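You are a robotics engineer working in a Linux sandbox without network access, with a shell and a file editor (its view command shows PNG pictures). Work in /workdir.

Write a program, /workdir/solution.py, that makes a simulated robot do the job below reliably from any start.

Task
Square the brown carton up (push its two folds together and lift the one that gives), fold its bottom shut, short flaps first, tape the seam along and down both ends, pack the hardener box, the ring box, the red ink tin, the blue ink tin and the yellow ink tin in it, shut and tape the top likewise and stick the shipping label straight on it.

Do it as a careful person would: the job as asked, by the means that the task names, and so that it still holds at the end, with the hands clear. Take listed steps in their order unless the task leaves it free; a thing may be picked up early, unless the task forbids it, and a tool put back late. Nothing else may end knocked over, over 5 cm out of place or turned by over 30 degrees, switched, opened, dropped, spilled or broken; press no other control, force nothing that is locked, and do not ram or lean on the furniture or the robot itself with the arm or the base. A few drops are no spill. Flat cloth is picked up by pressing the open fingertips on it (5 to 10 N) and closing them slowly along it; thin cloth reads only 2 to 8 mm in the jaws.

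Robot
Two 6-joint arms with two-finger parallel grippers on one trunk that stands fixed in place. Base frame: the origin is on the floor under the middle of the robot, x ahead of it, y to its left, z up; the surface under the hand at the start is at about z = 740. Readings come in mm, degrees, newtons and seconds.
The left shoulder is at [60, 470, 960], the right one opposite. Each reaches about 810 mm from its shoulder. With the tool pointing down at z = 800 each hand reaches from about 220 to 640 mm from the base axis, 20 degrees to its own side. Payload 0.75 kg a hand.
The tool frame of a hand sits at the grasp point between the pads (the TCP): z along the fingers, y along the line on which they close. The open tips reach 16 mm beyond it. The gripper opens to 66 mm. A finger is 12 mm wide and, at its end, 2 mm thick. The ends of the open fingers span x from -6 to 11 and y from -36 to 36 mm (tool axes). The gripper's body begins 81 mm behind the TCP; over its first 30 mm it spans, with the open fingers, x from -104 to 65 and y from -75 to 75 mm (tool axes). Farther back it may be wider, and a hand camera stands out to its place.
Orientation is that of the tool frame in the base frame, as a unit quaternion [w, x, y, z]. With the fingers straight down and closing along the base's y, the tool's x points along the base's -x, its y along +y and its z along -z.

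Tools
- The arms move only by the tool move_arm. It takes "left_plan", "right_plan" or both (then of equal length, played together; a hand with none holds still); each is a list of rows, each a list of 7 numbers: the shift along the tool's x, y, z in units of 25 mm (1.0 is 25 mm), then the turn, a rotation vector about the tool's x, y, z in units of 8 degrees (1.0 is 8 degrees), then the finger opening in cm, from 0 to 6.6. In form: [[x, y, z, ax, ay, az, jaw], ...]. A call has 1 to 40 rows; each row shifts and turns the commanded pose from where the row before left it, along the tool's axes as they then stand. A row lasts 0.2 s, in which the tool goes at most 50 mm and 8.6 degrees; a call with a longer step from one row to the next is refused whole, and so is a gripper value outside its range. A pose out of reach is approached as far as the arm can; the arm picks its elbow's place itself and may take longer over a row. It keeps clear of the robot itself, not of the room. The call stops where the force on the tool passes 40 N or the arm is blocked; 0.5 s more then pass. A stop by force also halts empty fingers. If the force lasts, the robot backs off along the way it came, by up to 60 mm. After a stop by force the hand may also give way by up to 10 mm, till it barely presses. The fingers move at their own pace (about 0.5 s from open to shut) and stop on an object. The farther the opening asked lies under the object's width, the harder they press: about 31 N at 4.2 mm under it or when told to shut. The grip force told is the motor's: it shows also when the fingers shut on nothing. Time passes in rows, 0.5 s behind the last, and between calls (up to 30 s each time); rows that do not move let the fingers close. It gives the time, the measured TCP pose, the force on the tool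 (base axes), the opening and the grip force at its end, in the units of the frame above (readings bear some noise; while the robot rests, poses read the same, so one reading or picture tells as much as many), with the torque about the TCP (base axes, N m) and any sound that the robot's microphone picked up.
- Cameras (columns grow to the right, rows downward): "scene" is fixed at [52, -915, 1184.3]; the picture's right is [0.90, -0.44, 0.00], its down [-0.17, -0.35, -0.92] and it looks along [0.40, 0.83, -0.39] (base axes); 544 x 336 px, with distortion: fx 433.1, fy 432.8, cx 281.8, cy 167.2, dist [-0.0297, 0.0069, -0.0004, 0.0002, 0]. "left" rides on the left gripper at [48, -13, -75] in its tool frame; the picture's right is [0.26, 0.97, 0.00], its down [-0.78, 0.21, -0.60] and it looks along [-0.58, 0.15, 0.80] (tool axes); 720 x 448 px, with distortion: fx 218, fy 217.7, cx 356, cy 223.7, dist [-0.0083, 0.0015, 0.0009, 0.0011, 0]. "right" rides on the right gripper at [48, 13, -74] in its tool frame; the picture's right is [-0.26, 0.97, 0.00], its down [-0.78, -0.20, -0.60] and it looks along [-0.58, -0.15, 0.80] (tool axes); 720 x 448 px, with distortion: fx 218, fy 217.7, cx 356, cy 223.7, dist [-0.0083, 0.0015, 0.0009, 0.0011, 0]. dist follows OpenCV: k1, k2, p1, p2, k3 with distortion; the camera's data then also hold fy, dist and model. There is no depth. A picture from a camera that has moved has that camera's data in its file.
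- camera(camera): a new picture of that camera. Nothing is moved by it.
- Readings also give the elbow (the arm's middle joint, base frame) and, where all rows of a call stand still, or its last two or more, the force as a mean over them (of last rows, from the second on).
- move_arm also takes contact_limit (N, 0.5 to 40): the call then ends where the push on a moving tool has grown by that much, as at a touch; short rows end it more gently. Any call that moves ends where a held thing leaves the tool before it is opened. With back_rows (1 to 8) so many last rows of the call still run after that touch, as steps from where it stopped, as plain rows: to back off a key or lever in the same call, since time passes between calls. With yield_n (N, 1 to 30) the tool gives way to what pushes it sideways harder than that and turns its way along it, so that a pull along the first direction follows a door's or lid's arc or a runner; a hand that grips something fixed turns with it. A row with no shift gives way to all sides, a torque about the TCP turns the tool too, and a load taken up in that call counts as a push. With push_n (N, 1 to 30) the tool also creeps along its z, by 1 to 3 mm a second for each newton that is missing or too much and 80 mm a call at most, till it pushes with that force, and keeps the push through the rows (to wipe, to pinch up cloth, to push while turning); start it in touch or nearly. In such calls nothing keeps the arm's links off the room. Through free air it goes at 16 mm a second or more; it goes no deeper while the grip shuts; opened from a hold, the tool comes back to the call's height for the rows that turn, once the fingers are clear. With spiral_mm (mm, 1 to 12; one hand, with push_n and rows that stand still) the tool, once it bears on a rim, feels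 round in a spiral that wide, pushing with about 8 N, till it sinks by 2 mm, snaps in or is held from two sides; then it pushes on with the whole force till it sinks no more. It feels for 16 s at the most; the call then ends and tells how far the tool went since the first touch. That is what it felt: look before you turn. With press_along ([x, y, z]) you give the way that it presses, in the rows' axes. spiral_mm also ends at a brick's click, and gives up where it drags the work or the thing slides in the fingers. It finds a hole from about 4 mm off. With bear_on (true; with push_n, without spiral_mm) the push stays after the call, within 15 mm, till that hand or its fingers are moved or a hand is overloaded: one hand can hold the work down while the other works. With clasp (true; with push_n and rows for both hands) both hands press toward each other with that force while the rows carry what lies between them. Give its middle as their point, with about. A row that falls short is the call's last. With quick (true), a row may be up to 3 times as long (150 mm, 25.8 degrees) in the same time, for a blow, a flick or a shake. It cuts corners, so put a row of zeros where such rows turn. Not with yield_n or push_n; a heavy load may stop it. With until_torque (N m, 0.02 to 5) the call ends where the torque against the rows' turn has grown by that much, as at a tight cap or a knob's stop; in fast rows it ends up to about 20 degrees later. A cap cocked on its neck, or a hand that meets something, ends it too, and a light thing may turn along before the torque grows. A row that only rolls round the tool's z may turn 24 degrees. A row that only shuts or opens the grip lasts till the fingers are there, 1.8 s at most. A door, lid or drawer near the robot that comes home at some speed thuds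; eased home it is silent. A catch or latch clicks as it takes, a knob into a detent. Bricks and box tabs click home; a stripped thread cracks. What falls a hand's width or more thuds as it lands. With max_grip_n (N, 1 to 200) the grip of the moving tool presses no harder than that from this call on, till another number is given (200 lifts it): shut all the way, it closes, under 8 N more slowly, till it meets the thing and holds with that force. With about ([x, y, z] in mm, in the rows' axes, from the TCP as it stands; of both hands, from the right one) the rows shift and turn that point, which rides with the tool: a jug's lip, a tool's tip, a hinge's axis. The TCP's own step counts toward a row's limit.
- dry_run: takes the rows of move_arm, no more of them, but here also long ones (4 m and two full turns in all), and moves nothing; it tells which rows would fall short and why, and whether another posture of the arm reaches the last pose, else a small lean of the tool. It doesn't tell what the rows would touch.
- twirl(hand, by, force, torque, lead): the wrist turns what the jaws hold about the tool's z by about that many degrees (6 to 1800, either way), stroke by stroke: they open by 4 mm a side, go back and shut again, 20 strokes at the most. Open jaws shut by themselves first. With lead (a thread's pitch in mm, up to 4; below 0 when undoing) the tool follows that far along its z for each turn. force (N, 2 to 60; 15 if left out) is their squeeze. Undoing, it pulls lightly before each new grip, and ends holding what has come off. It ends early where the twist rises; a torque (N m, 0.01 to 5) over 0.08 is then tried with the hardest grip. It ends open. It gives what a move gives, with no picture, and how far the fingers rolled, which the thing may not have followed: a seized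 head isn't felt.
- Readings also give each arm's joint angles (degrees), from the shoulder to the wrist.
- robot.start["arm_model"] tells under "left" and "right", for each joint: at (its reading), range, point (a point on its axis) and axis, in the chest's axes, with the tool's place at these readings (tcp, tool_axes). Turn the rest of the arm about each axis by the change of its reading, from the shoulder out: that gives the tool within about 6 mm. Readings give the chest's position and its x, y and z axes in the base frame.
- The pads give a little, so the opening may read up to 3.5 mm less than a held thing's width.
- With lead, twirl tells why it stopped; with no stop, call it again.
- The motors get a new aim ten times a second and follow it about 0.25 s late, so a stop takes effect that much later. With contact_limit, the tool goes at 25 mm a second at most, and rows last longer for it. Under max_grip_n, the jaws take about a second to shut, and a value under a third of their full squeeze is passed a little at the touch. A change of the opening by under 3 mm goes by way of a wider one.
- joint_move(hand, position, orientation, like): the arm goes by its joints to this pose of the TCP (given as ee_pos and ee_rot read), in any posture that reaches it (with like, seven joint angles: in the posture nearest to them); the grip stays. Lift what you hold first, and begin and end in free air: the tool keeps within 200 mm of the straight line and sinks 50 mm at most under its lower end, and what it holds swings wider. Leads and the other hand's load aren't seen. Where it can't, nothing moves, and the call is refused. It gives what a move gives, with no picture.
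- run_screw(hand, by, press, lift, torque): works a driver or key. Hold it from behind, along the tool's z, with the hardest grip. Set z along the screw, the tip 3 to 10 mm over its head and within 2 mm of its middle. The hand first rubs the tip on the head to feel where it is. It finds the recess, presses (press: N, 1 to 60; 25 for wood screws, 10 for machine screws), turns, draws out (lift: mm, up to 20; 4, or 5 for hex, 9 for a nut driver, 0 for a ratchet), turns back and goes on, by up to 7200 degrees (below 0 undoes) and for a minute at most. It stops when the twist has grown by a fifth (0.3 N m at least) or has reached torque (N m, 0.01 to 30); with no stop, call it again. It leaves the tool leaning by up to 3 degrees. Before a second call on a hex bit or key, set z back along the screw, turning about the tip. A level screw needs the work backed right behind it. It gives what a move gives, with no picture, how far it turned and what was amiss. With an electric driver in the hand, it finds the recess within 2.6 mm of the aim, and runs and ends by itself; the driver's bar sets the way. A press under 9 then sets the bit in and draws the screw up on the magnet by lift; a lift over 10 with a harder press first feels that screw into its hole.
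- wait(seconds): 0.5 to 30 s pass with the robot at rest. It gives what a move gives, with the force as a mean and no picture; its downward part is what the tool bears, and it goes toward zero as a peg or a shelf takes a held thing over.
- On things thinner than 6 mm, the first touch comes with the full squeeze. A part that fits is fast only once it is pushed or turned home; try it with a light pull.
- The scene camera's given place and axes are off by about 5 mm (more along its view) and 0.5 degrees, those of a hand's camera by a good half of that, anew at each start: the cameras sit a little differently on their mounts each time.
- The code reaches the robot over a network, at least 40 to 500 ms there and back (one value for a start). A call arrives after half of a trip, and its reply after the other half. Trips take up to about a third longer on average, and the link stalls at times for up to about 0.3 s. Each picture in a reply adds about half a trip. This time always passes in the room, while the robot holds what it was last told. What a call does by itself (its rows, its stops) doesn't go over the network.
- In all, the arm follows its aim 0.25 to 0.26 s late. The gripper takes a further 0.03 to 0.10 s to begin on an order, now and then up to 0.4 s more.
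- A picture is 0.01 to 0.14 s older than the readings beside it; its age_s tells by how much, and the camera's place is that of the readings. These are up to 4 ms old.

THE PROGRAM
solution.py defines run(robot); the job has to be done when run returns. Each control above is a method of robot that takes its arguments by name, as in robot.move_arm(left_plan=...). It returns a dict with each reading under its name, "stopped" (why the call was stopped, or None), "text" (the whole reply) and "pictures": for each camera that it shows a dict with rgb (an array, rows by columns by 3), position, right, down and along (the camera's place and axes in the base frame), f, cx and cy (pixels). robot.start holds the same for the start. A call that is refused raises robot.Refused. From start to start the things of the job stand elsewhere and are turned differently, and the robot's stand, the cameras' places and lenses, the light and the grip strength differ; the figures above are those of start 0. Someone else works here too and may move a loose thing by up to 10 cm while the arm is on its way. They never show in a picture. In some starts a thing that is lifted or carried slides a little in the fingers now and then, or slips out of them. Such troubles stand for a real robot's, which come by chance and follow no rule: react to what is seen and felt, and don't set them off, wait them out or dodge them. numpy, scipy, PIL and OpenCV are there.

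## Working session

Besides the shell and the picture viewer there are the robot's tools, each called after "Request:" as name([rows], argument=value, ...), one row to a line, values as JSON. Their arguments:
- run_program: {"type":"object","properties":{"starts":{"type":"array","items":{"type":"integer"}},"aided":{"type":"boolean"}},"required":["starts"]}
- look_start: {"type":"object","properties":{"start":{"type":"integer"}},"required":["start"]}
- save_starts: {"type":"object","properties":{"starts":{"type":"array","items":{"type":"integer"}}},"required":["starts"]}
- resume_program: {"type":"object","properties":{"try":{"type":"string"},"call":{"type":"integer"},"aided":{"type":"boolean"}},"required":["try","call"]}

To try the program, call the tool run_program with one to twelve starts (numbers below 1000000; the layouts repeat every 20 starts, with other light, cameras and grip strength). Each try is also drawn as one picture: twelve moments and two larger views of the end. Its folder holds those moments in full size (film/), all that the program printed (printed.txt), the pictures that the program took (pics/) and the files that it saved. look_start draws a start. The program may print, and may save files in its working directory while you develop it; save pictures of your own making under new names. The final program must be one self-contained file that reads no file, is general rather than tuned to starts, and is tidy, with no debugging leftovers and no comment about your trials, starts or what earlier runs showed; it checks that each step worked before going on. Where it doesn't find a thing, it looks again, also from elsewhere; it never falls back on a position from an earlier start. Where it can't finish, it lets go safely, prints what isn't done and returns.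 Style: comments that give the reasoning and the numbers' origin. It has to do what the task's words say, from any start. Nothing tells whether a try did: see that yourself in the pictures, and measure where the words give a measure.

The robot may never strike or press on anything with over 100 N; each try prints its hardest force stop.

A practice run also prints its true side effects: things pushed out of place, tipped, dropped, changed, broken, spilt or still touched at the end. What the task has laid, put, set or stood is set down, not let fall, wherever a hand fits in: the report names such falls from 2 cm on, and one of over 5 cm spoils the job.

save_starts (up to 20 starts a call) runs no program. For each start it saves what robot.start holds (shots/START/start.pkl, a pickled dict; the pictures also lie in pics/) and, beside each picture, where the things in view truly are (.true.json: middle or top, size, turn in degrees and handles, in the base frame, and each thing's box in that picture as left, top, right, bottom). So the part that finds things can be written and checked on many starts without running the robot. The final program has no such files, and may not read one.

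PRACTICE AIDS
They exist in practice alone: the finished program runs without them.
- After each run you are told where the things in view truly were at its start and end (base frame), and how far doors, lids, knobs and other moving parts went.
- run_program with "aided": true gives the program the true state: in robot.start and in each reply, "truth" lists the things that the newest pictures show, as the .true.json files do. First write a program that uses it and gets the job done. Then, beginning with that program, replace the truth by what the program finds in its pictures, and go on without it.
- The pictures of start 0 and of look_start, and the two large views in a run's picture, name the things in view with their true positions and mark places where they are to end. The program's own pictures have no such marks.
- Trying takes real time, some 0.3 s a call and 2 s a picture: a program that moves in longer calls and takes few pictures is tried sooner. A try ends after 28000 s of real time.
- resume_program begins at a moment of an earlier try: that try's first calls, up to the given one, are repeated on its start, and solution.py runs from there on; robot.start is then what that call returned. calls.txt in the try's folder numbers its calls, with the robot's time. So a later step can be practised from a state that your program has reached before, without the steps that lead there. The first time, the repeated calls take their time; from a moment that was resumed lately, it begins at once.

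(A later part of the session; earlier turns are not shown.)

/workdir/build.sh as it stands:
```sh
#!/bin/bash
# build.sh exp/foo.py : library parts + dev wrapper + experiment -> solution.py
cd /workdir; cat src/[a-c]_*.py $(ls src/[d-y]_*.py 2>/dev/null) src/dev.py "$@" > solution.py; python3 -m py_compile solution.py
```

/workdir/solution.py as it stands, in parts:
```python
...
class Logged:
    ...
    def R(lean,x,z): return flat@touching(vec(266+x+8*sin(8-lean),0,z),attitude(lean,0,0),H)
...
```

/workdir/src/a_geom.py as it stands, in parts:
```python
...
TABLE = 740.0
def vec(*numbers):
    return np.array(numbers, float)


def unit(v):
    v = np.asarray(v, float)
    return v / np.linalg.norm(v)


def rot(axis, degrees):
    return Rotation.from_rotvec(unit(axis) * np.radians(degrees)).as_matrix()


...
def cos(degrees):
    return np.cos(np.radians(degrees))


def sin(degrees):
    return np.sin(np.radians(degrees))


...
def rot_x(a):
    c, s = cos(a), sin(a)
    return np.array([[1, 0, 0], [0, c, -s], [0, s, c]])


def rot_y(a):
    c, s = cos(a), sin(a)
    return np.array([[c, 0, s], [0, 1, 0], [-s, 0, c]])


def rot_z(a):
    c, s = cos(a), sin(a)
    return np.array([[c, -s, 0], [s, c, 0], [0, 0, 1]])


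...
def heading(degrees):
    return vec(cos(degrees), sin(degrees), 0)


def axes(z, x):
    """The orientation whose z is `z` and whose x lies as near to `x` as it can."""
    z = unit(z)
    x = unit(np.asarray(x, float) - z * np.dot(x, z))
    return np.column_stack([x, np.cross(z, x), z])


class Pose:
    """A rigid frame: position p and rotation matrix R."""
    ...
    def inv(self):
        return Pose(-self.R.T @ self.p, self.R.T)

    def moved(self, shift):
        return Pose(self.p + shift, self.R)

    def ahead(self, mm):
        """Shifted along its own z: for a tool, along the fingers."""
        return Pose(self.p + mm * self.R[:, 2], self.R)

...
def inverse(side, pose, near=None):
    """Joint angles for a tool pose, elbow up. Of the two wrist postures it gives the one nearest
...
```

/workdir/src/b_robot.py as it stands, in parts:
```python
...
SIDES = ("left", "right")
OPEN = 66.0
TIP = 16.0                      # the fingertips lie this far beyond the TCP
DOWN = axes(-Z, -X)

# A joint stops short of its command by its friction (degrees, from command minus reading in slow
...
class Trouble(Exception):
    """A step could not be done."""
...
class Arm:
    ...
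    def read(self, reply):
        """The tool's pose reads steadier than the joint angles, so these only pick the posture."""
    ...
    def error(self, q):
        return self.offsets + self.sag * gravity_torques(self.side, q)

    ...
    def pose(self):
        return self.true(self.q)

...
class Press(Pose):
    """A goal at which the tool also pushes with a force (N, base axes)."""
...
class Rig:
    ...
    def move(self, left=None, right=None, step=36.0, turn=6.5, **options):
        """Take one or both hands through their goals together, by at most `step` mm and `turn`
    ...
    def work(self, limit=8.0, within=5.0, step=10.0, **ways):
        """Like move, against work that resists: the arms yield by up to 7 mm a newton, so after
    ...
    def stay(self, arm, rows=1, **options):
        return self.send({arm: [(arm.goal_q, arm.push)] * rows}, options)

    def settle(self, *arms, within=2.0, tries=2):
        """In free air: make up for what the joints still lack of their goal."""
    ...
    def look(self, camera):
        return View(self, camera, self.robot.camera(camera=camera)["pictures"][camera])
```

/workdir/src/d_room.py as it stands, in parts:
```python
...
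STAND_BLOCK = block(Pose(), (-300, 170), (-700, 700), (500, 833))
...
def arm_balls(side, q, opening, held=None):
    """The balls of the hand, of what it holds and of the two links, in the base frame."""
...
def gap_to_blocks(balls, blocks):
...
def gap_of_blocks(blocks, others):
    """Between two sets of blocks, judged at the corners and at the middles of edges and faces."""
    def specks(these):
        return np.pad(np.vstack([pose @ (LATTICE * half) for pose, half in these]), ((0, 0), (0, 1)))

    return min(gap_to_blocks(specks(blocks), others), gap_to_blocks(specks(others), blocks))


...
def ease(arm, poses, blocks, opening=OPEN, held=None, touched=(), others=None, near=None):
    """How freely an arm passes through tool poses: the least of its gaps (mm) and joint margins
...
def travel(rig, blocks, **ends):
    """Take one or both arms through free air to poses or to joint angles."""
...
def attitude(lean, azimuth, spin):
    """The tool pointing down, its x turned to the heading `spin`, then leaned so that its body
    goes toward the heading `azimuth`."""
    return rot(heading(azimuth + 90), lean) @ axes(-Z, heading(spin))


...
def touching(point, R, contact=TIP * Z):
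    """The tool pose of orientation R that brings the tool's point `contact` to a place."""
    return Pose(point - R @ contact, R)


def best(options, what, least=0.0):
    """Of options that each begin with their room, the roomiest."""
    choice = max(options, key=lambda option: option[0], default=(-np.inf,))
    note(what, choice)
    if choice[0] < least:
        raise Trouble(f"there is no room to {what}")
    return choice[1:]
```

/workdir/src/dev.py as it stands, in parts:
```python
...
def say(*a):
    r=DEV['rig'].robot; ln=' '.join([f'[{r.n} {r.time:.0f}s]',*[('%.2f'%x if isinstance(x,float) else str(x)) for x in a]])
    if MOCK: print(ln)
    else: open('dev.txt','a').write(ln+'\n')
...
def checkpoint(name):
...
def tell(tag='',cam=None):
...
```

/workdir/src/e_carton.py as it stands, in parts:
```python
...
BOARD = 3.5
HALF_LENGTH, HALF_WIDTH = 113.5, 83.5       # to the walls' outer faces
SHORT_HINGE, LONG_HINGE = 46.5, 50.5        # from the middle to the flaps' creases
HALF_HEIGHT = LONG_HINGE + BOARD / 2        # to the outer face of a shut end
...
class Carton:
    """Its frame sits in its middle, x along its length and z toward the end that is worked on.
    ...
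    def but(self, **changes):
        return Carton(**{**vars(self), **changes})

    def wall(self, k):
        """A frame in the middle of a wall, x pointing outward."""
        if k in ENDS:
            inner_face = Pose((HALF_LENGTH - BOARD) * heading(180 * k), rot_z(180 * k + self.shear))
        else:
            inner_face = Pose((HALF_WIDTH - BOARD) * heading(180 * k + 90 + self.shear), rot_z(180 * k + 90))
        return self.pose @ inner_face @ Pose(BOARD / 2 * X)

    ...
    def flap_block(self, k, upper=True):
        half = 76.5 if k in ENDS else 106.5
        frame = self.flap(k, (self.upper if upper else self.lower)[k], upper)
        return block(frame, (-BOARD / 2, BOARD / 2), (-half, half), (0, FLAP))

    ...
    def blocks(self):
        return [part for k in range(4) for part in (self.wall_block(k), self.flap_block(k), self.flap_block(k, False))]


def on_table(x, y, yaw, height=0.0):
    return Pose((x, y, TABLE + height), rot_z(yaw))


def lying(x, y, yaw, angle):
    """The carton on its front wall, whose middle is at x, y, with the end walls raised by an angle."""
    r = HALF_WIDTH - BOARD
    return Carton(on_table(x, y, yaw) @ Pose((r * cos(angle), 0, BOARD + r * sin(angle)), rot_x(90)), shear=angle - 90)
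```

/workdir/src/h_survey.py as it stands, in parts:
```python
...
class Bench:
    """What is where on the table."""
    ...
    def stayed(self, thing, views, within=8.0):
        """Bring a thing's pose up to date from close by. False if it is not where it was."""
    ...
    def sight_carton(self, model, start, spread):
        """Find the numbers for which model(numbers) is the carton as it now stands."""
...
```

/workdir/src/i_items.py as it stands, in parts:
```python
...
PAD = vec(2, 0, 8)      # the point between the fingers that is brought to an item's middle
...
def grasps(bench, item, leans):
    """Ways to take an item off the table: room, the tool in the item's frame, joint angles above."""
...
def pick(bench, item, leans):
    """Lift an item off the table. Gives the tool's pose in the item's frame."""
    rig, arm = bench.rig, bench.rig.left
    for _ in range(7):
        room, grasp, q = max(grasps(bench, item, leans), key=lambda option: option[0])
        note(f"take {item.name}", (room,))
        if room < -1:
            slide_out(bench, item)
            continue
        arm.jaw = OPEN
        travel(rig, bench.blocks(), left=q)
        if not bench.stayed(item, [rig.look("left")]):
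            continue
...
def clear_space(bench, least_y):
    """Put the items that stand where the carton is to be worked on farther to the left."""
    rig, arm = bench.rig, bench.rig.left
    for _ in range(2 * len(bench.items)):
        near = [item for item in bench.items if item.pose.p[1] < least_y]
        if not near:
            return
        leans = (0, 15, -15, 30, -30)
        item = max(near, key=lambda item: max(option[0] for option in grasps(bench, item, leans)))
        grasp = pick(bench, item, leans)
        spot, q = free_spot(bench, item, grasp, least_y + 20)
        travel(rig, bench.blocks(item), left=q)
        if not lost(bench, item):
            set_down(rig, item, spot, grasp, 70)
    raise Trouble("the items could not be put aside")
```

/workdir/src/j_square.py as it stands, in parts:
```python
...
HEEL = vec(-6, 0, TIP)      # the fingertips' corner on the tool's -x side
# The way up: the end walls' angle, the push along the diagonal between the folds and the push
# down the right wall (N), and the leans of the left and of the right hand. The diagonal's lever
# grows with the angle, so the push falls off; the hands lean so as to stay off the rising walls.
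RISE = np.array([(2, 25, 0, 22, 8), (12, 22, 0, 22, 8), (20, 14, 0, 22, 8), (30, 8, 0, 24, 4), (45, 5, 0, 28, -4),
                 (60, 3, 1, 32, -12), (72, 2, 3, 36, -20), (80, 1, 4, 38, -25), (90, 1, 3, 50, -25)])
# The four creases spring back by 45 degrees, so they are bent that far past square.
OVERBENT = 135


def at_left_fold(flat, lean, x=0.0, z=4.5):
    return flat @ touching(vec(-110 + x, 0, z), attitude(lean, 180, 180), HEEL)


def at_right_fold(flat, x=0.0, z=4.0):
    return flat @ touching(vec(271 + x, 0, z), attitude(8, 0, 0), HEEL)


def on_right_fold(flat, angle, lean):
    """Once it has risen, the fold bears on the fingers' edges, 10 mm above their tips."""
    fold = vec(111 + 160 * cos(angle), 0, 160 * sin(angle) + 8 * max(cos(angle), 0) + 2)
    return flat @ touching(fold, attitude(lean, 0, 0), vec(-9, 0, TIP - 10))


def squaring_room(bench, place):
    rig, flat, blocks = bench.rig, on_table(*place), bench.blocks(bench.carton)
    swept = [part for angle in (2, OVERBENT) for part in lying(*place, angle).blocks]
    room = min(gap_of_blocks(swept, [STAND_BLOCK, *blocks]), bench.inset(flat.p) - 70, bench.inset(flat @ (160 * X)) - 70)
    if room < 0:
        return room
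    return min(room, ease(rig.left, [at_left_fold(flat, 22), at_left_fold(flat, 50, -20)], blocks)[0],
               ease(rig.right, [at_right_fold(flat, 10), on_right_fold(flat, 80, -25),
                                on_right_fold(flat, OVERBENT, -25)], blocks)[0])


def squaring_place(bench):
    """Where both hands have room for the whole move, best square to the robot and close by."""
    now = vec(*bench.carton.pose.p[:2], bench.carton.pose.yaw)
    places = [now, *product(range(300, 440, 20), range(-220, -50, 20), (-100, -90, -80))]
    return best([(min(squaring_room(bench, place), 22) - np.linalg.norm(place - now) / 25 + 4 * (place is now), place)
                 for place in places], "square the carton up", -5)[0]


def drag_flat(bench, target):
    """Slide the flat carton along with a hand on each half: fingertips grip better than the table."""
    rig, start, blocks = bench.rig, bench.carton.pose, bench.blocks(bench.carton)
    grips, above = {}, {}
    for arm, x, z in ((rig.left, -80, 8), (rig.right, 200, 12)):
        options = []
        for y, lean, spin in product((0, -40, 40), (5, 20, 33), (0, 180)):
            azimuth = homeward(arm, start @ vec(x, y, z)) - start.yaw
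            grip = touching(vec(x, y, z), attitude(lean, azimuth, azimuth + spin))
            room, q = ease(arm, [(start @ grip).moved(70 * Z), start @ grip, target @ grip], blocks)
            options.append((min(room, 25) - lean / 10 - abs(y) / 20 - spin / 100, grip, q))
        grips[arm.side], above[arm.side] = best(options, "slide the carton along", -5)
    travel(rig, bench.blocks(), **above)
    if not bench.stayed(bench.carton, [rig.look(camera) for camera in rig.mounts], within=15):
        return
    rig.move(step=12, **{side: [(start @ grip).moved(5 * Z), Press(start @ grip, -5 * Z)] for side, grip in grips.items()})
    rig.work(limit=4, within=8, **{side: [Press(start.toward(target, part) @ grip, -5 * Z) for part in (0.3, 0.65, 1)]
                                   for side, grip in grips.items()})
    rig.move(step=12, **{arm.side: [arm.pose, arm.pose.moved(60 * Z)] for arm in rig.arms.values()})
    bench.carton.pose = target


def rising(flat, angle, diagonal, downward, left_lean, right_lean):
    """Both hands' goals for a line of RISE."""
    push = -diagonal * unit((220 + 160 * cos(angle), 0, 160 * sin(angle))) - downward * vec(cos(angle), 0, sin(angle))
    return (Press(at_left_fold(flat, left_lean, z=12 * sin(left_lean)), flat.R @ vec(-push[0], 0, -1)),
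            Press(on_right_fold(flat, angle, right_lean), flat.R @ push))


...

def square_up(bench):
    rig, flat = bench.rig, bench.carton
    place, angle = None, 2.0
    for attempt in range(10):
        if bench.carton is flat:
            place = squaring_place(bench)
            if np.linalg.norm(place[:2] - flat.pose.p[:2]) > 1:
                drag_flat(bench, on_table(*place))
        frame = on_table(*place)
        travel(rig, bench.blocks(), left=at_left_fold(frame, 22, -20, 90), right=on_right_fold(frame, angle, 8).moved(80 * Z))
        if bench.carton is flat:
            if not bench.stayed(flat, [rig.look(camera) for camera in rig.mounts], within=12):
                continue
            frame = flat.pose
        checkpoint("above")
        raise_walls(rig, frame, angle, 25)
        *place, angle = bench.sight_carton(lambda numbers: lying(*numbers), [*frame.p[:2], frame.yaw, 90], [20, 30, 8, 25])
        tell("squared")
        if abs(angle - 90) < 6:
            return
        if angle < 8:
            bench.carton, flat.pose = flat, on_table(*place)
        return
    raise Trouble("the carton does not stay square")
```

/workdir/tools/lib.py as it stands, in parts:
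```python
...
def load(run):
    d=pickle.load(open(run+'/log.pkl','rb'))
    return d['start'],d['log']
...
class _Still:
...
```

```bash
cd /workdir
python3 - <<'E'
p='src/j_square.py'; s=open(p).read()
a=s.index('HEEL = '); b=s.index('def squaring_room')
s=s[:a]+'''# The way up: the end walls' angle, the push along the diagonal between the folds and the push
# down the right wall (N), and the leans of the left and of the right hand. The diagonal's lever
# grows with the angle, so the push falls off; the left hand leans away from the rising wall.
RISE = np.array([(2, 22, 0, 19, 18), (7, 22, 0, 19, 18), (13, 17, 0, 20, 18), (20, 12, 0, 22, 18), (30, 8, 0, 24, 16),
                 (45, 5, 1, 28, 13), (60, 4, 2, 32, 10), (72, 3, 3, 36, 8), (80, 2, 4, 40, 6), (88, 1.5, 4, 48, 4)])
# The four creases spring back by 45 degrees, so they are bent that far past square.
OVERBENT = 135


def at_left_fold(flat, lean):
    """The toe stands on the table. At a lean of 19 degrees the heel is then as high as the crease."""
    return flat @ touching(vec(-110, 0, (TOE - HEEL)[0] * sin(lean)), attitude(lean, 180, 180), HEEL)


def at_right_fold(flat, angle):
    """The heel on the crease. In the flat carton the push has a lever of only 3.2 mm, and each
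    millimetre that a fingertip is off its crease takes half a millimetre from that."""
    lean = np.interp(angle, RISE[:, 0], RISE[:, 4])
    return flat @ touching(vec(110 + 160 * cos(angle), 0, BOARD + 160 * sin(angle)), attitude(lean, 0, 0), HEEL)


'''+s[b:]
s=s.replace('''ease(rig.left, [at_left_fold(flat, 22), at_left_fold(flat, 50, -20)], blocks)[0],
               ease(rig.right, [at_right_fold(flat, 10), on_right_fold(flat, 80, -25),
                                on_right_fold(flat, OVERBENT, -25)], blocks)[0])''','''ease(rig.left, [at_left_fold(flat, lean) for lean in RISE[[0, -1], 3]], blocks)[0],
               ease(rig.right, [at_right_fold(flat, angle) for angle in (2, 80, OVERBENT)], blocks)[0])''')
a=s.index('def rising'); b=s.index('def square_up')
s=s[:a]+'''def rising(flat, angle, diagonal, downward, lean):
    """Both hands' goals for a line of RISE."""
    push = -diagonal * unit((220 + 160 * cos(angle), 0, 160 * sin(angle))) - downward * vec(cos(angle), 0, sin(angle))
    return (Press(at_left_fold(flat, lean), flat.R @ vec(-push[0], 0, -2 - diagonal / 7)),
            Press(at_right_fold(flat, angle), flat.R @ push))


def raise_walls(rig, flat, angle, harder):
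    """From above the two folds: push them together, lift the right one and take it over."""
    along, left, right = flat.R[:, 0], rig.left, rig.right
    flat = flat.moved(-6 * along)           # the right hand shoves the carton against the left one
    beside = at_right_fold(flat, angle).moved(13 * along)
    rig.move(left=at_left_fold(flat, 19).moved(15 * Z), right=beside.moved(15 * Z), step=15)
    rig.settle(left, right)
    rig.move(left=Press(at_left_fold(flat, 19), -2 * Z), right=beside, step=5)
    rig.settle(right, within=0.7, tries=3)
    def tips(tag): tell(tag, "scene"); say('      tips', *[flat.inv() @ (a.pose @ HEEL) for a in rig.arms.values()])
    tips("down")
    rig.move(left=left.goal and Press(left.goal, -2 * Z), right=Press(at_right_fold(flat, angle), -2 * along), step=4)
    tips("met")
    rig.move(*rising(flat, angle, np.interp(angle, RISE[:, 0], RISE[:, 1]), 0, 19), step=4)
    tips("pushed")
    for there, diagonal, downward, lean, _ in RISE[RISE[:, 0] > angle + 3]:
        rig.move(*rising(flat, there, diagonal + harder * (there < 10), downward, lean), step=3 if there < 10 else 10)
        tips(f"a{there}")
    stop = left.goal
    rig.move(left=stop.moved(6 * Z - 15 * along), step=4)
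    rig.move(left=stop.moved(130 * Z - 170 * along))
    for over in (105, 120, OVERBENT, OVERBENT + 5):
        rig.move(right=Press(at_right_fold(flat, over), -3 * Z), step=10)
        tips(f"a{over}")
    rig.move(right=[at_right_fold(flat, back).moved(up * Z) for back, up in ((120, 0), (105, 0), (90, 0), (80, 4), (70, 50))], step=10)


'''+s[b:]
s=s.replace("left=at_left_fold(frame, 22, -20, 90), right=on_right_fold(frame, angle, 8).moved(80 * Z))","left=at_left_fold(frame, 22).ahead(-90), right=at_right_fold(frame, angle).ahead(-80))")
s=s.replace("raise_walls(rig, frame, angle, 25)","raise_walls(rig, frame, angle, 0)")
open(p,'w').write(s)
p='src/b_robot.py'; s=open(p).read()
s=s.replace('''DOWN = axes(-Z, -X)
''','''HEEL, TOE = vec(-3.5, 0, TIP), vec(8, 0, TIP)       # their two corners
''')
open(p,'w').write(s)
E
cat > exp/p3.py <<'E'

RESUME='042_start0/ck_above.pkl'
def main(bench):
    rig=bench.rig; frame=bench.carton.pose
    raise_walls(rig, frame, 2, 0)
    bench.sight_carton(lambda numbers: lying(*numbers), [*frame.p[:2], frame.yaw, 90], [20, 30, 8, 25]); tell('squared'); checkpoint('square')
E
./build.sh exp/p3.py; python3 tools/mock.py 0 | tail -1
```

```text
0 mock: robot time 40 s, 22 calls, 3 pics, cpu 0.4 s
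```

Request:
resume_program(try="042_start0", call=109, aided=true)

```text
start 0: the program ran to its end; ended at 220 s after 46 calls; force stops 0; side effects: none; picture: runs/046_start0/film.png
truly, at the start (base frame, mm): brown carton middle [351.0, -196.0, 742.0], turned -81.0 degrees; hardener box middle [546.0, 180.0, 756.0], turned 146.0 degrees; brown carton inside top [307.0, -203.0, 823.0], turned -81.0 degrees; ring box middle [474.0, -13.0, 752.0], turned -91.0 degrees; ink tin middle [317.0, -1.0, 760.0], turned 49.0 degrees; ink tin middle [433.0, 123.0, 760.0], turned 107.0 degrees; ink tin middle [365.0, 266.0, 760.0], turned -114.0 degrees; shipping label middle [560.0, 13.0, 815.0], turned -89.0 degrees; brown carton back top flap middle [466.0, -340.0, 751.0], turned to 0.0 degrees (shut 90.0, open 0.0); brown carton front top flap middle [442.0, -182.0, 742.0], turned to 0.0 degrees (shut 90.0, open 0.0); brown carton back wall middle [376.0, -354.0, 751.0], turned to 178.0 degrees (shut 90.0, open 0.0); brown carton left top flap middle [433.0, -153.0, 748.0], turned to 0.0 degrees (shut 90.0, open 0.0); brown carton right top flap middle [467.0, -370.0, 745.0], turned to -0.0 degrees (shut 90.0, open 0.0); brown carton left wall middle [347.0, -166.0, 748.0], turned to 2.0 degrees (shut 90.0, open 0.0); brown carton right wall middle [381.0, -384.0, 745.0], turned to 2.0 degrees (shut 90.0, open 0.0); brown carton back bottom flap middle [286.0, -368.0, 751.0], turned to 0.0 degrees (shut 90.0, open 0.0)
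truly, at the end (base frame, mm): brown carton middle [349.0, -200.0, 742.0], turned -82.0 degrees; hardener box middle [555.0, 352.0, 756.0], turned 146.0 degrees; brown carton inside top [305.0, -207.0, 823.0], turned -82.0 degrees; ring box middle [521.0, 233.0, 752.0], turned -41.0 degrees; ink tin middle [374.0, 369.0, 760.0], turned 100.0 degrees; ink tin middle [464.0, 294.0, 760.0], turned 108.0 degrees; ink tin middle [365.0, 266.0, 760.0], turned -114.0 degrees; shipping label middle [560.0, 13.0, 815.0], turned -89.0 degrees; brown carton back wall middle [352.0, -222.0, 904.0], turned to 97.7 degrees (shut 90.0, open 0.0); brown carton back bottom flap middle [261.0, -235.0, 904.0], turned to 0.0 degrees (shut 90.0, open 0.0); brown carton right bottom flap middle [280.0, -335.0, 823.0], turned to -0.0 degrees (shut 90.0, open 0.0); brown carton right wall middle [367.0, -322.0, 823.0], turned to 82.3 degrees (shut 90.0, open 0.0); brown carton left bottom flap middle [247.0, -113.0, 823.0], turned to 0.0 degrees (shut 90.0, open 0.0); brown carton left wall middle [334.0, -100.0, 823.0], turned to 82.3 degrees (shut 90.0, open 0.0); brown carton back top flap middle [442.0, -208.0, 904.0], turned to 0.0 degrees (shut 90.0, open 0.0); brown carton right top flap middle [453.0, -309.0, 823.0], turned to -0.0 degrees (shut 90.0, open 0.0)
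truly, parts that move: brown carton back top flap turns from 90 (shut) to 0 (open) degrees: 0 at the start, 0 to 0 on the way, 0 at the end; brown carton front top flap turns from 90 (shut) to 0 (open) degrees: 0 at the start, 0 to 0.3 on the way, 0.3 at the end; brown carton back wall turns from 90 (shut) to 0 (open) degrees: 178 at the start, 45 to 178 on the way, 97.7 at the end; brown carton left top flap turns from 90 (shut) to 0 (open) degrees: 0 at the start, 0 to 0 on the way, 0 at the end; brown carton right top flap turns from 90 (shut) to 0 (open) degrees: -0 at the start, -0 to -0 on the way, -0 at the end; brown carton left wall turns from 90 (shut) to 0 (open) degrees: 2 at the start, 2 to 135.1 on the way, 82.3 at the end; brown carton right wall turns from 90 (shut) to 0 (open) degrees: 2 at the start, 2 to 135.1 on the way, 82.3 at the end; brown carton back bottom flap turns from 90 (shut) to 0 (open) degrees: 0 at the start, 0 to 0 on the way, 0 at the end
```

```bash
cd /workdir; cat runs/046_start0/dev.txt | cut -c1-170 | sed 's/ B .*//'
```

```text
[117 182s] down: L err[-1.8  2.2 -0.1] F[-4.  9.  8.] w64 R err[-0.1 -0.4  0.4] F[ 3. -0. -3.] w66 | C[ 364. -274.  746.] y-81.1 W 2/2
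[117 182s]       tips [-112.6   -1.6    3.5] [283.2  -0.    9.5]
[119 184s] met: L err[-1.8  2.1 -0.1] F[-5.  8.  9.] w64 R err[-1.   1.5  0.3] F[ 3. -0. -2.] w66 | C[ 363. -267.  746.] y-81.1 W 2/2
[119 184s]       tips [-112.5   -1.6    3.5] [268.2  -0.8   9.4]
[121 186s] pushed: L err[-1.6  0.8  0.1] F[-3. 20.  8.] w65 R err[-3.9  5.8 -0.4] F[  3. -17.  -1.] w66 | C[ 361. -263.  746.] y-81.1 W 2/2
[121 186s]       tips [-111.1   -1.5    3.8] [263.5  -3.1   8.7]
[123 188s] a7.0: L err[-1.6  0.3  0. ] F[-2. 20.  8.] w65 R err[-3.8  5.2 -2.8] F[  4. -16.  -3.] w66 | C[ 361. -264.  752.] y-81.1 W 6/6
[123 188s]       tips [-110.7   -1.6    3.7] [263.   -3.1  20.2]
[125 189s] a13.0: L err[-1.3 -1.2  0.2] F[4. 6. 4.] w65 R err[-4.7  3.  -2.6] F[  3. -13.  -1.] w66 | C[ 361. -264.  760.] y-81.1 W 12/12
[125 189s]       tips [-109.1   -1.5    4.1] [262.2  -4.3  36.9]
[127 190s] a20.0: L err[-1.3 -1.   0.3] F[4. 2. 3.] w65 R err[-4.2  1.3 -1.6] F[ 1. -9. -2.] w66 | C[ 361. -262.  770.] y-81.1 W 16/16
[127 190s]       tips [-109.3   -1.4    4.5] [258.4  -4.2  56.6]
[129 191s] a30.0: L err[-1.1 -0.6  0.1] F[ 3. -2.  3.] w65 R err[-1.6 -4.8 -0.8] F[ 3. -9.  0.] w66 | C[ 360. -260.  784.] y-81.1 W 16/16
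[129 191s]       tips [-109.7   -1.2    4.8] [253.2  -2.2  82.6]
[131 193s] a45.0: L err[-1.4 -0.3  0.4] F[2. 0. 4.] w65 R err[-2.  -0.3 -0.2] F[ 0. -4. -2.] w66 | C[ 358. -245.  802.] y-81.2 W 42/42
[131 193s]       tips [-110.    -1.4    5.8] [223.2  -2.1 116.4]
[133 195s] a60.0: L err[-1.5 -0.   0.4] F[2. 2. 4.] w65 R err[-3.1 -1.4 -0.6] F[-1. -2. -2.] w66 | C[ 356. -229.  815.] y-81.4 W 58/58
[133 195s]       tips [-110.3   -1.4    6.4] [191.   -3.3 141.4]
[135 197s] a72.0: L err[-1.5  0.7  0.8] F[ 2. -1.  2.] w65 R err[-2.  -2.8 -2.4] F[ 0. -3. -2.] w66 | C[ 353. -214.  821.] y-81.2 W 70/70
[135 197s]       tips [-111.    -1.2    7.5] [162.1  -2.5 153.2]
[137 198s] a80.0: L err[-1.2  0.9  0.7] F[1. 1. 4.] w65 R err[-1.8 -5.2 -2.3] F[-2. -4. -0.] w66 | C[ 351. -205.  824.] y-81.8 W 78/78
[137 198s]       tips [-111.2   -1.     8. ] [142.8  -2.5 158.7]
[139 200s] a88.0: L err[-0.4  1.7  0.9] F[-2.  6.  8.] w65 R err[ 0.7 -6.9 -1.8] F[-3. -4.  4.] w66 | C[ 350. -195.  826.] y-81.8 W 85/85
[139 200s]       tips [-111.8   -0.     9.3] [122.8  -0.3 161.5]
[143 205s] a105: L err[-3.3  2.8 -1.3] F[ 2. -3. -1.] w65 R err[ 1.2 -3.8  2.1] F[-3. -3.  7.] w66 | C[ 347. -169.  822.] y-81.5 W 101/101
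[143 205s]       tips [-283.3   -2.7  137.2] [ 72.7   0.7 160. ]
[145 207s] a120: L err[-3.5  3.  -1.4] F[ 2. -3. -1.] w65 R err[0.6 1.8 3.2] F[-3.  0.  9.] w66 | C[ 343. -147.  814.] y-81.7 W 118/118
[145 207s]       tips [-283.5   -2.9  137.1] [ 28.4   1.2 145.2]
[147 209s] a135: L err[-3.6  3.2 -1.4] F[ 3. -3. -2.] w65 R err[ 2.6 -6.9  1.6] F[-5. -6. 11.] w66 | C[ 343. -144.  807.] y-81.5 W 118/135
[147 209s]       tips [-283.7   -3.   137.1] [  4.3   1.7 118.1]
[149 210s] a140: L err[-3.6  3.3 -1.4] F[ 3. -3. -2.] w65 R err[ 7.6 -9.2 11.8] F[ -5. -11.  25.] w66 | C[ 346. -135.  800.] y-81.7 W 135/135
[149 210s]       tips [-283.8   -3.   137.1] [ -2.1   6.5 118. ]
[150 216s]  . look 18.85 [64.  5. 92.  2. 43. -3.]
[150 216s]  . look 19.70 [ -14.  -16.  115.   40.   88. -101.]
[154 218s]  . carton 0.88 [ 348. -198.  -81.   82.]
[154 218s] squared: L err[-5.8  3.3 -3.2] F[ 1.  0. -2.] w65 R err[-3.7 -5.  -3. ] F[ 3. -1.  2.] w66 | C[ 351. -210.  823.] y-81.5 W 82/82
[155 220s] CHECKPOINT square wall=47
```

```bash
cd /workdir
python3 - <<'E'
p='src/j_square.py'; s=open(p).read()
a=s.index('def raise_walls')
s=s[:a]+'''def raise_walls(rig, flat, angle, harder):
    """From above the two folds: push them together, lift the right one and take it over."""
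    along, left, right = flat.R[:, 0], rig.left, rig.right
    flat = flat.moved(-6 * along)           # the right hand shoves the carton against the left one
    stop, beside = Press(at_left_fold(flat, 19), -2 * Z), at_right_fold(flat, angle).moved(13 * along)
    rig.move(stop.moved(15 * Z), beside.moved(15 * Z), step=15)
    rig.settle(left, right)
    rig.move(stop, beside, step=5)
    rig.settle(right, within=0.7, tries=3)
    rig.move(right=Press(at_right_fold(flat, angle), -2 * along), step=4)
    goals = [rising(flat, max(there, angle), diagonal + harder * (there < 10), downward, lean)
             for there, diagonal, downward, lean, _ in RISE[RISE[:, 0] > angle - 4]]
    for stretch, step in ((goals[:2], 3), (goals[2:], 6)):
        if stretch:
            rig.move(*map(list, zip(*stretch)), step=step)
            tell("rise", "scene")
    stop = left.goal
    rig.move(left=stop.moved(6 * Z - 15 * along), step=4)
    rig.move(left=stop.moved(130 * Z - 170 * along))
    rig.move(right=[Press(at_right_fold(flat, over), -3 * Z) for over in (105, 120, OVERBENT + 1)], step=8)
    rig.stay(right, 20)                     # held there, the creases set a little more
    tell("over", "scene")
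    rig.move(right=[at_right_fold(flat, back).moved(up * Z) for back, up in ((120, 0), (105, 0), (95, 1), (88, 50))], step=8)


def square_up(bench):
    rig, flat = bench.rig, bench.carton
    place, angle, failures = None, 2.0, 0
    for _ in range(10):
        if bench.carton is flat:
            place = squaring_place(bench)
            if np.linalg.norm(place[:2] - flat.pose.p[:2]) > 1 and not drag_flat(bench, on_table(*place)):
                continue
        frame = on_table(*place)
        travel(rig, bench.blocks(), left=at_left_fold(frame, 22).ahead(-90), right=at_right_fold(frame, angle).ahead(-80))
        if bench.carton is flat:
            if not bench.stayed(flat, [rig.look(camera) for camera in rig.mounts], within=12):
                continue
            frame = flat.pose
        raise_walls(rig, frame, angle, min(3 * failures, 6))
        *place, angle = bench.sight_carton(lambda numbers: lying(*numbers[:3], np.clip(numbers[3], 2, 110)),
                                           [*frame.p[:2], frame.yaw, 85], [20, 25, 6, 25])
        tell("squared")
        if angle > 76:                      # the short flaps, folded in between the walls, do the rest
            return
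        failures += 1
        if angle < 8:
            bench.carton, flat.pose, angle = flat, on_table(*place), 2.0
    raise Trouble("the carton does not stay square")
'''
s=s.replace('''    if not bench.stayed(bench.carton, [rig.look(camera) for camera in rig.mounts], within=15):
        return
''','''    if not bench.stayed(bench.carton, [rig.look(camera) for camera in rig.mounts], within=15):
        return False
''').replace('''    bench.carton.pose = target
''','''    bench.carton.pose = target
    return True
''').replace('''fingertips grip better than the table."""''','''fingertips grip better than the table.
    False if the carton was no longer in its place."""''').replace("rig.work(limit=4, within=8,","rig.work(limit=4, within=13,")
open(p,'w').write(s)

p='src/d_room.py'; s=open(p).read()
a=s.index('def best(')
s=s[:a]+'''def roomiest(options):
    """Of options that each begin with their room."""
    return max(options, key=lambda option: option[0], default=(-np.inf,))


def best(options, what, least=0.0):
    """What follows the room in the roomiest option."""
    choice = roomiest(options)
    note(what, choice)
    if choice[0] < least:
        raise Trouble(f"there is no room to {what}")
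    return choice[1:]
'''
open(p,'w').write(s)
p='src/i_items.py'; s=open(p).read()
s=s.replace("max(grasps(bench, item, leans), key=lambda option: option[0])","roomiest(grasps(bench, item, leans))").replace("max(option[0] for option in grasps(bench, item, leans))","roomiest(grasps(bench, item, leans))[0]")
open(p,'w').write(s)

p='src/e_carton.py'; s=open(p).read()
s=s.replace('''self.flap_block(k, False))]
''','''self.flap_block(k, False))]

    @property
    def place(self):
        return vec(*self.pose.p[:2], self.pose.yaw)

    def at(self, x, y, yaw, tilt=np.eye(3), above=0.0):
        """The same carton at another place, with its lowest point on or above the table."""
        turned = self.but(pose=Pose((x, y, 0), rot_z(yaw) @ tilt))
        lowest = min(pose.p[2] - np.abs(pose.R[2]) @ half for pose, half in turned.blocks)
        return turned.but(pose=turned.pose.moved((TABLE + above - lowest) * Z))
''')
open(p,'w').write(s)

p='src/h_survey.py'; s=open(p).read()
s+='''
    def sight_standing(self, flaps=(3, 3, 3, 3)):
        """Bring the standing carton up to date; `flaps` is how uncertain its upper flaps' angles are."""
        carton = self.carton

        def model(numbers):
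            return carton.but(pose=Pose((*numbers[:2], carton.pose.p[2]), rot_z(numbers[2])),
                              shear=numbers[3], upper=numbers[4:])

        self.sight_carton(model, [*carton.place, carton.shear, *carton.upper], [20, 20, 8, 4, *flaps])
        tell("seen")
        return self.carton
'''
open(p,'w').write(s)
E
cat > src/k_turn.py <<'E'


# ----------------------------------------------------------------------------------------------
# Turning the carton: it is too wide for the jaws, so both hands clasp it by opposite walls.
# ----------------------------------------------------------------------------------------------

CLASP = 8.0     # N; the empty carton weighs about 1


def on_wall(carton, k, roll, lean):
    """The open fingertips on the middle of a wall. They hold up to a lean of 35 degrees."""
    corner = HEEL if lean > 0 else TOE
    tool = touching((PAD - corner)[0] * Z, axes(-X * cos(lean) - Z * sin(lean), -Z), corner)
    return carton.wall(k) @ Pose(R=rot_x(roll)) @ tool


def turning(carton, place, axis, turn):
    """The carton at even stages of a turn about one of its axes that ends upright at a place."""
    return [carton.at(*(carton.place + part * (place - carton.place)), rot(axis, (part - 1) * turn), 22)
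            for part in np.linspace(0, 1, abs(turn) // 15 + 1)]


def clasp_options(bench, arm, k, stages, rolls, leans):
    """Room, roll, first and last lean, and joint angles for one hand to take a wall through stages."""
    blocks, options = bench.blocks(bench.carton), []
    stages = stages[::len(stages) // 6 + 1]
    for roll, (first, last) in product(rolls, leans):
        poses = [on_wall(stage, k, roll, lean) for stage, lean in zip(stages, np.linspace(first, last, len(stages)))]
        before, after = (poses[i].moved(25 * stages[i].wall(k).R[:, 0] - 22 * Z) for i in (0, -1))
        room, q = ease(arm, [before, *poses, after], blocks)
        options.append((room, roll, first, last, q))
    return options


def turn_plan(bench, stages, walls, rolls, leans):
    """The room for a turn, the stages, and each hand's wall and way to clasp it."""
    gap = gap_of_blocks([part for stage in [*stages[1:], stages[-1].at(*stages[-1].place)] for part in stage.blocks],
                        [STAND_BLOCK, *bench.blocks(bench.carton)])
    if gap < 0:
        return gap - 50, stages, None
    clasps = {side: (k, *roomiest(clasp_options(bench, bench.rig.arms[side], k, stages, rolls, leans)))
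              for side, k in zip(SIDES, walls)}
    return min(gap, *(clasp[1] for clasp in clasps.values())), stages, clasps


def turn_over(bench, stages, clasps):
    rig, ways, outward, start = bench.rig, {}, {}, {}
    for side, (k, _, roll, first, last, q) in clasps.items():
        way = [Press(on_wall(stage, k, roll, lean), -CLASP * stage.wall(k).R[:, 0])
               for stage, lean in zip(stages, np.linspace(first, last, len(stages)))]
        ways[side] = [Press(way[0].moved(-22 * Z), way[0].force), *way, Press(way[-1].moved(-23 * Z), way[-1].force)]
        outward[side] = stages[-1].wall(k).R[:, 0]
        start[side] = q - rig.arms[side].error(q)
        rig.arms[side].jaw = OPEN
    travel(rig, bench.blocks(), **start)
    rig.move(step=10, **{side: way[0].moved(-1.5 * way[0].force) for side, way in ways.items()})
    rig.settle(rig.left, rig.right)
    rig.move(step=5, **{side: [way[0].moved(0), way[0]] for side, way in ways.items()})
    tell("clasp", "scene")
    half = len(stages) // 2 + 2
    rig.move(step=15, turn=4, **{side: way[1:half] for side, way in ways.items()})
    tell("mid", "scene")
    rig.move(step=15, turn=4, **{side: way[half:-1] for side, way in ways.items()})
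    tell("over", "scene")
    rig.move(step=4, **{side: [way[-1], way[-1].moved(0), way[-1].moved(25 * outward[side])] for side, way in ways.items()})
    bench.carton = stages[-1].at(*stages[-1].place)


def stand_on_end(bench):
    """Roll the squared carton on to its top flaps, so that its bottom is up."""
    carton, options = bench.carton.but(shear=0.0), []
    for place in product(range(290, 420, 30), (-110, -80, -50, -20), (-80, -65)):
        standing = carton.at(*place)
        room = min(footing(bench, standing), 20)
        if room > 0:
            options.append((min(room, pinch_plan(bench, [standing])[0]) - np.abs(place - carton.place).sum() / 50, place))
    plans = []
    for room, place in sorted(options, reverse=True)[:8]:
        plan = turn_plan(bench, turning(carton, place, X, -90), (1, 0), range(-75, 76, 15), [(b, b) for b in (18, 26, 33)])
        plans.append((min(room + 3, plan[0]), *plan[1:]))
    turn_over(bench, *best(plans, "stand the carton on end", -3))
    note("place", (bench.carton.place,))
    bench.sight_standing()
E
cat > src/l_flaps.py <<'E'


# ----------------------------------------------------------------------------------------------
# Folding the flaps of the end that is up
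# ----------------------------------------------------------------------------------------------

END_OF = {"left": 1, "right": 0}
FLANK_OF = {"left": 2, "right": 3}
PINCH_DEPTH = 32.0


def footing(bench, carton):
    """How far a standing carton is from all else; a corner may jut 12 mm over the table's edge."""
    feet = [carton.pose @ vec(x * HALF_LENGTH, y * HALF_WIDTH, 0) for x in (-1, 1) for y in (-1, 1)]
    return min(gap_of_blocks(carton.blocks, [STAND_BLOCK, *bench.blocks(bench.carton)]), min(map(bench.inset, feet)) + 12)


def astride(carton, k, lean, x, z):
    """The jaws across an end wall, their middle x outside its crease and their tips z above it.
    The hand leans along the wall, which lifts its camera over the long flaps."""
    azimuth = 90 * np.sign(lean)
    return carton.wall(k) @ touching(vec(x, 0, SHORT_HINGE + z) - 8 * heading(azimuth), attitude(abs(lean), azimuth, azimuth))


def pinch_plan(bench, stages):
    """The room to pinch both end walls and take the carton through stages, and for each hand
    its lean and its joint angles at the start."""
    blocks, plan = bench.blocks(bench.carton), {}
    for side, k in END_OF.items():
        options = []
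        for lean in (14, 22, 30, -14, -22, -30):
            poses = [astride(stages[0], k, lean, 62, 55), astride(stages[0], k, lean, -20, 20),
                     *(astride(stage, k, lean, -20, -PINCH_DEPTH) for stage in stages), astride(stages[-1], k, lean, -20, 35)]
            room, q = ease(bench.rig.arms[side], poses, blocks)
            options.append((min(room, 22) - abs(lean) / 8, lean, q))
        plan[side] = roomiest(options)
    return min(choice[0] for choice in plan.values()), {side: choice[1:] for side, choice in plan.items()}


def fold_short_flaps(bench, place):
    """A flap keeps only about 55 % of a bend. So each is folded in with the inner finger and then
    pinched against its wall, to 165 degrees, after which it rests shut. While they have hold of
    the walls, the hands slide the carton to a place."""
    rig, carton = bench.rig, bench.carton.but(shear=bench.carton.shear / 2)
    stages = [carton.but(shear=0.0).at(*(carton.place + part * (place - carton.place))) for part in np.linspace(0, 1, 4)]
    plan, = best([pinch_plan(bench, stages)], "fold the short flaps", -6)

    def go(spots, **options):
        # The robot stops when the flap gives way between the jaws, as if they had lost something.
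        goals = {side: [astride(stage, END_OF[side], lean, x, z) for stage, x, z in spots] for side, (lean, _) in plan.items()}
        if rig.move(**goals, **options):
            rig.move(**{side: way[-1] for side, way in goals.items()}, **options)

    rig.left.jaw = rig.right.jaw = OPEN
    travel(rig, bench.blocks(), **{side: q - rig.arms[side].error(q) for side, (_, q) in plan.items()})
    go([(carton, 55, 55)])
    rig.settle(rig.left, rig.right)
    go([(carton, 35 - 55 * sin(a - 4), 55 * cos(a - 4)) for a in range(0, 91, 15)] + [(stages[0], -24, -PINCH_DEPTH)], step=9)
    tell("in", "scene")
    for opening in (45, 28, 12, 12):
        rig.left.jaw = rig.right.jaw = opening
        go([(stages[0], 3 - opening / 2, -PINCH_DEPTH)], step=4, max_grip_n=15)
    tell("pinched", "scene left right")
    pinched = all(8 < arm.width < 20 for arm in rig.arms.values())
    if pinched:
        go([(stage, -3, 2 - PINCH_DEPTH) for stage in stages[1:]], step=8, turn=3)
        tell("carried", "scene")
    carton = stages[-1] if pinched else stages[0]
    rig.left.jaw = rig.right.jaw = OPEN
    go([(carton, -20, 4 - PINCH_DEPTH), (carton, -20, 35)], step=7, max_grip_n=200)
    bench.carton = carton.but(upper=[90, 90, *carton.upper[2:]])
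    return pinched


def behind_flap(carton, k, angle, R):
    """The shut fingertips on the outside of a long flap, which takes 0.27 N m to fold."""
    flap, radius = carton.flap(k, angle), 66 - max(angle, 0) / 9
    return Press(touching(flap @ vec(4, 0, radius), R), -flap.R[:, 0] * 270 / radius * (angle > carton.upper[k] + 5))


def long_flap_plan(bench, carton):
    """The room to fold both long flaps, and for each hand its attitude and first joint angles."""
    blocks, plan, others = bench.blocks(bench.carton), {}, None
    for side, k in FLANK_OF.items():
        arm, outward, options = bench.rig.arms[side], carton.wall(k).yaw, []
        for lean, swerve, spin in product((35, 50), (0, -30, 30, -55, 55), (180, 135, 225, 0)):
            R = attitude(lean, outward + swerve, outward + swerve + spin)
            poses = [behind_flap(carton, k, angle, R) for angle in (carton.upper[k] - 22, 45, 90)]
            room, q = ease(arm, poses, blocks, 0, others=others)
            room = min(room, gap_to_blocks(arm_balls(side, q, 0), carton.blocks) + 8)
            options.append((min(room, 18) - abs(swerve) / 30 - abs(spin - 180) / 90, R, q))
        plan[side] = _, R, q = roomiest(options)
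        others = arm_balls(side, inverse(side, behind_flap(carton, k, 90, R), q), 0)
    return min(choice[0] for choice in plan.values()), {side: choice[1:] for side, choice in plan.items()}


def fold_long_flaps(bench):
    """Both at once, so that the two pushes cancel. The flaps spring back to about 49 degrees."""
    rig, carton = bench.rig, bench.carton
    plan, = best([long_flap_plan(bench, carton)], "fold the long flaps", -6)
    rig.left.jaw = rig.right.jaw = 0
    travel(rig, bench.blocks(), **{side: q - rig.arms[side].error(q) for side, (_, q) in plan.items()})
    rig.settle(rig.left, rig.right)
    rig.work(**{side: [behind_flap(carton, FLANK_OF[side], angle, R) for angle in np.linspace(carton.upper[FLANK_OF[side]] - 2, 89, 9)]
                for side, (R, _) in plan.items()})
    tell("shut", "scene")
    rig.move(step=10, **{side: [behind_flap(carton, FLANK_OF[side], angle, R).moved(up * Z) for angle, up in ((60, 0), (25, 20))]
                         for side, (R, _) in plan.items()})
    bench.carton = carton.but(upper=[90, 90, 49, 49])
E
cat > src/m_tape.py <<'E'


# ----------------------------------------------------------------------------------------------
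# Taping. The right hand runs the gun up the +x end wall, along the seam and down the other end.
# ----------------------------------------------------------------------------------------------

ROLLER, ROLLER_RADIUS = vec(0, 0, 29), 12.0
# The tool in the gun's frame. It is taken as flat as the table allows; lifted, the gun then swings
# in the jaws till its handle bears on the hand, and stays so.
GUN_TAKEN = Pose((-203, 33.5, 22), axes(X * sin(38) - Z * cos(38), X))
GUN_HELD = Pose((-208.7, 33.5, 15.5), axes(X * sin(58) - Z * cos(58), X))
GUN_BALLS = np.array([(0, 0, 15, 14), (0, 0, 43, 14), (-35, 15, 19, 25), (-105.5, 59, 29, 60)]
                     + [(x, 34, 29, 20) for x in (-185, -215, -245, -278)], float)
TAIL = 60.0                                 # how far the tape goes down each end
UPRIGHT, TRAILING = 100.0, 38.0             # the handle's elevation at the first end and at the other
SIDE_X, TOP_Z = HALF_LENGTH + ROLLER_RADIUS, HALF_HEIGHT + ROLLER_RADIUS


def gun_at(carton, x, z, elevation):
    """The gun with its roller's middle over the seam, its handle raised on the leading side."""
    return carton.pose @ touching(vec(x, 0, z), axes(-Y, X * cos(elevation) - Z * sin(elevation)), ROLLER)


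def across_seam(carton, height):
    """The open fingers, one on each long flap, near the end that is taped last."""
    return carton.pose @ touching(vec(-70, 0, HALF_HEIGHT + height), attitude(33, 180, 180), TOE)


def beside_seam(carton, height):
    return carton.pose @ touching(vec(-20, 60, HALF_HEIGHT + height), attitude(33, 90, 270), HEEL)


def taping_room(bench, carton):
    rig, blocks, low = bench.rig, bench.blocks(bench.carton, bench.gun), HALF_HEIGHT - TAIL
    stroke = [(SIDE_X + 30, low, UPRIGHT), (SIDE_X, TOP_Z + 15, UPRIGHT), (0, TOP_Z, UPRIGHT), (-100, TOP_Z, 70),
              (-SIDE_X - 8, TOP_Z, TRAILING), (-SIDE_X - 8, low, TRAILING), (-SIDE_X - 25, low, 80)]
    held = np.column_stack([GUN_HELD.inv() @ GUN_BALLS[:, :3], GUN_BALLS[:, 3]])
    room, q = ease(rig.right, [gun_at(carton, *spot) @ GUN_HELD for spot in stroke], blocks, 22, held)
    return min(room, ease(rig.left, [across_seam(carton, 70), across_seam(carton, 0), beside_seam(carton, 30)], blocks)[0]), q
E
cat > tmp/t12.py <<'E'
exec(open('/workdir/tools/lib.py').read())
def note(*a): pass
def bench_of(s):
    D=pickle.load(open(f'/workdir/tmp/things{s}.pkl','rb')); flat=pickle.load(open(f'/workdir/tmp/cal{s}.pkl','rb'))['flat']
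    b=Bench(Rig(_Still(pickle.load(open(f'/workdir/shots/{s}/start.pkl','rb'))))); b.table=Pose(*D['table']); b.carton.pose=on_table(*flat)
    for t in (b.gun,b.feeder,b.leaflet): t.pose=Pose(*D[t.name])
    return b
if __name__=='__main__':
    b=bench_of(8); b.feeder.pose=None
    inv=Carton(Pose()); up=Carton(Pose(),lower=(90,)*4)
    for yaw in (-50,-40,-30,-20):
        print('yaw',yaw,' (tapeB tapeT pinchB pinchT longB longT flip)')
        for x in (330,370,415):
            row=''
            for y in (-30,-70,-110,-150):
                B,T=inv.at(x,y,yaw),up.at(x,y,yaw)
                fl=max(turn_plan(b,turning(up.at(x,y,yaw,rot_y(180)),vec(x,y+30,-10),Y,t),(2,3),range(-60,61,15),[(-33,33),(-20,33),(-33,20),(-10,25)])[0] for t in (180,-180))
                row+=f' |{y}: '+' '.join('%3.0f'%v for v in (taping_room(b,B)[0],taping_room(b,T)[0],pinch_plan(b,[B])[0],pinch_plan(b,[T])[0],long_flap_plan(b,B.but(upper=(90,90,0,0)))[0],long_flap_plan(b,T.but(upper=(90,90,-30,-30)))[0],fl))
            print(x,row)
E
time python3 tmp/t12.py
```

```text
yaw -50  (tapeB tapeT pinchB pinchT longB longT flip)
330  |-30:  -5  -6  20  20  17  17 -24 |-70:  -5  -6  20  20  17  17 -25 |-110:  -5  -5  20  17  17  16 -26 |-150:  -5  -5  13   8  16  16 -28
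370  |-30:  -5  -6  20  20  17  17 -25 |-70:  -5  -5  20  20  17  16 -26 |-110:  -5  -5  17  13  16  16 -26 |-150:  -5  -5  -7   2  16  15 -28
415  |-30:  -5  -6  20  20  16  16 -26 |-70:  -5  -5  20  15  16  16 -27 |-110:  -5  -5  -7   5  16  15 -28 |-150:  -5  -5  -7  -9  12   8 -29
yaw -40  (tapeB tapeT pinchB pinchT longB longT flip)
330  |-30:  -5  -5  20  20  18  17 -27 |-70:  -5  -5  20  20  18  17 -28 |-110:  -5   7  20  19  17  17 -29 |-150:  -5  -5  16  11  17  16 -29
370  |-30:  -5  -5  20  20  17  17 -28 |-70:  -5  -5  20  20  17  17 -28 |-110:  -5   3  19  14  17  17 -29 |-150:  -5  -5   8   6  16  16 -28
415  |-30:  -5  -5  20  20  17  17 -28 |-70:  -5  -5  20  16  17  16 -28 |-110:  -5  -5  13   8  16  16 -28 |-150:  -5  -5  -7  -5  16  13 -28
yaw -30  (tapeB tapeT pinchB pinchT longB longT flip)
330  |-30:  -5   3  20  20  18  17 -29 |-70:  21   3  20  20  18  17 -28 |-110:  23   3  20  19  18  17 -28 |-150:  14   3  18  13  17  17 -29
370  |-30:  -5  13  20  20  18  17 -27 |-70:  -5  17  20  20  18  17 -27 |-110:   4  16  19  16  17  17 -28 |-150:  -5   1  13   8  17  16 -29
415  |-30:  -5  -5  18  18  17  17 -27 |-70:  -5  -5  19  17  17  17 -28 |-110:  -5   0  16  10  17  16 -28 |-150:  -5  -5  -7   1  16  15 -30
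yaw -20  (tapeB tapeT pinchB pinchT longB longT flip)
330  |-30:  -5  -4  20  20  18  17 -34 |-70:  -5  -4  20  20  18  18 -35 |-110:  -5  -4  20  19  18  18 -35 |-150:  -5  -4  18  13  18  17 -37
370  |-30:  -5  -5  19  19  18  18 -27 |-70:  -5  -5  20  20  18  18 -29 |-110:  -5  10  19  17  18  17 -30 |-150:  -5  10  15   9  17  17 -32
415  |-30:  -5  -5  11  14  18  18 -29 |-70:  -5  -5  18  18  18  17 -30 |-110:  -5  -5  18  12  17  17 -32 |-150:  -5  -5  -7   3  17  14 -34
real	0m25.649s
user	0m25.613s
sys	0m0.168s
```

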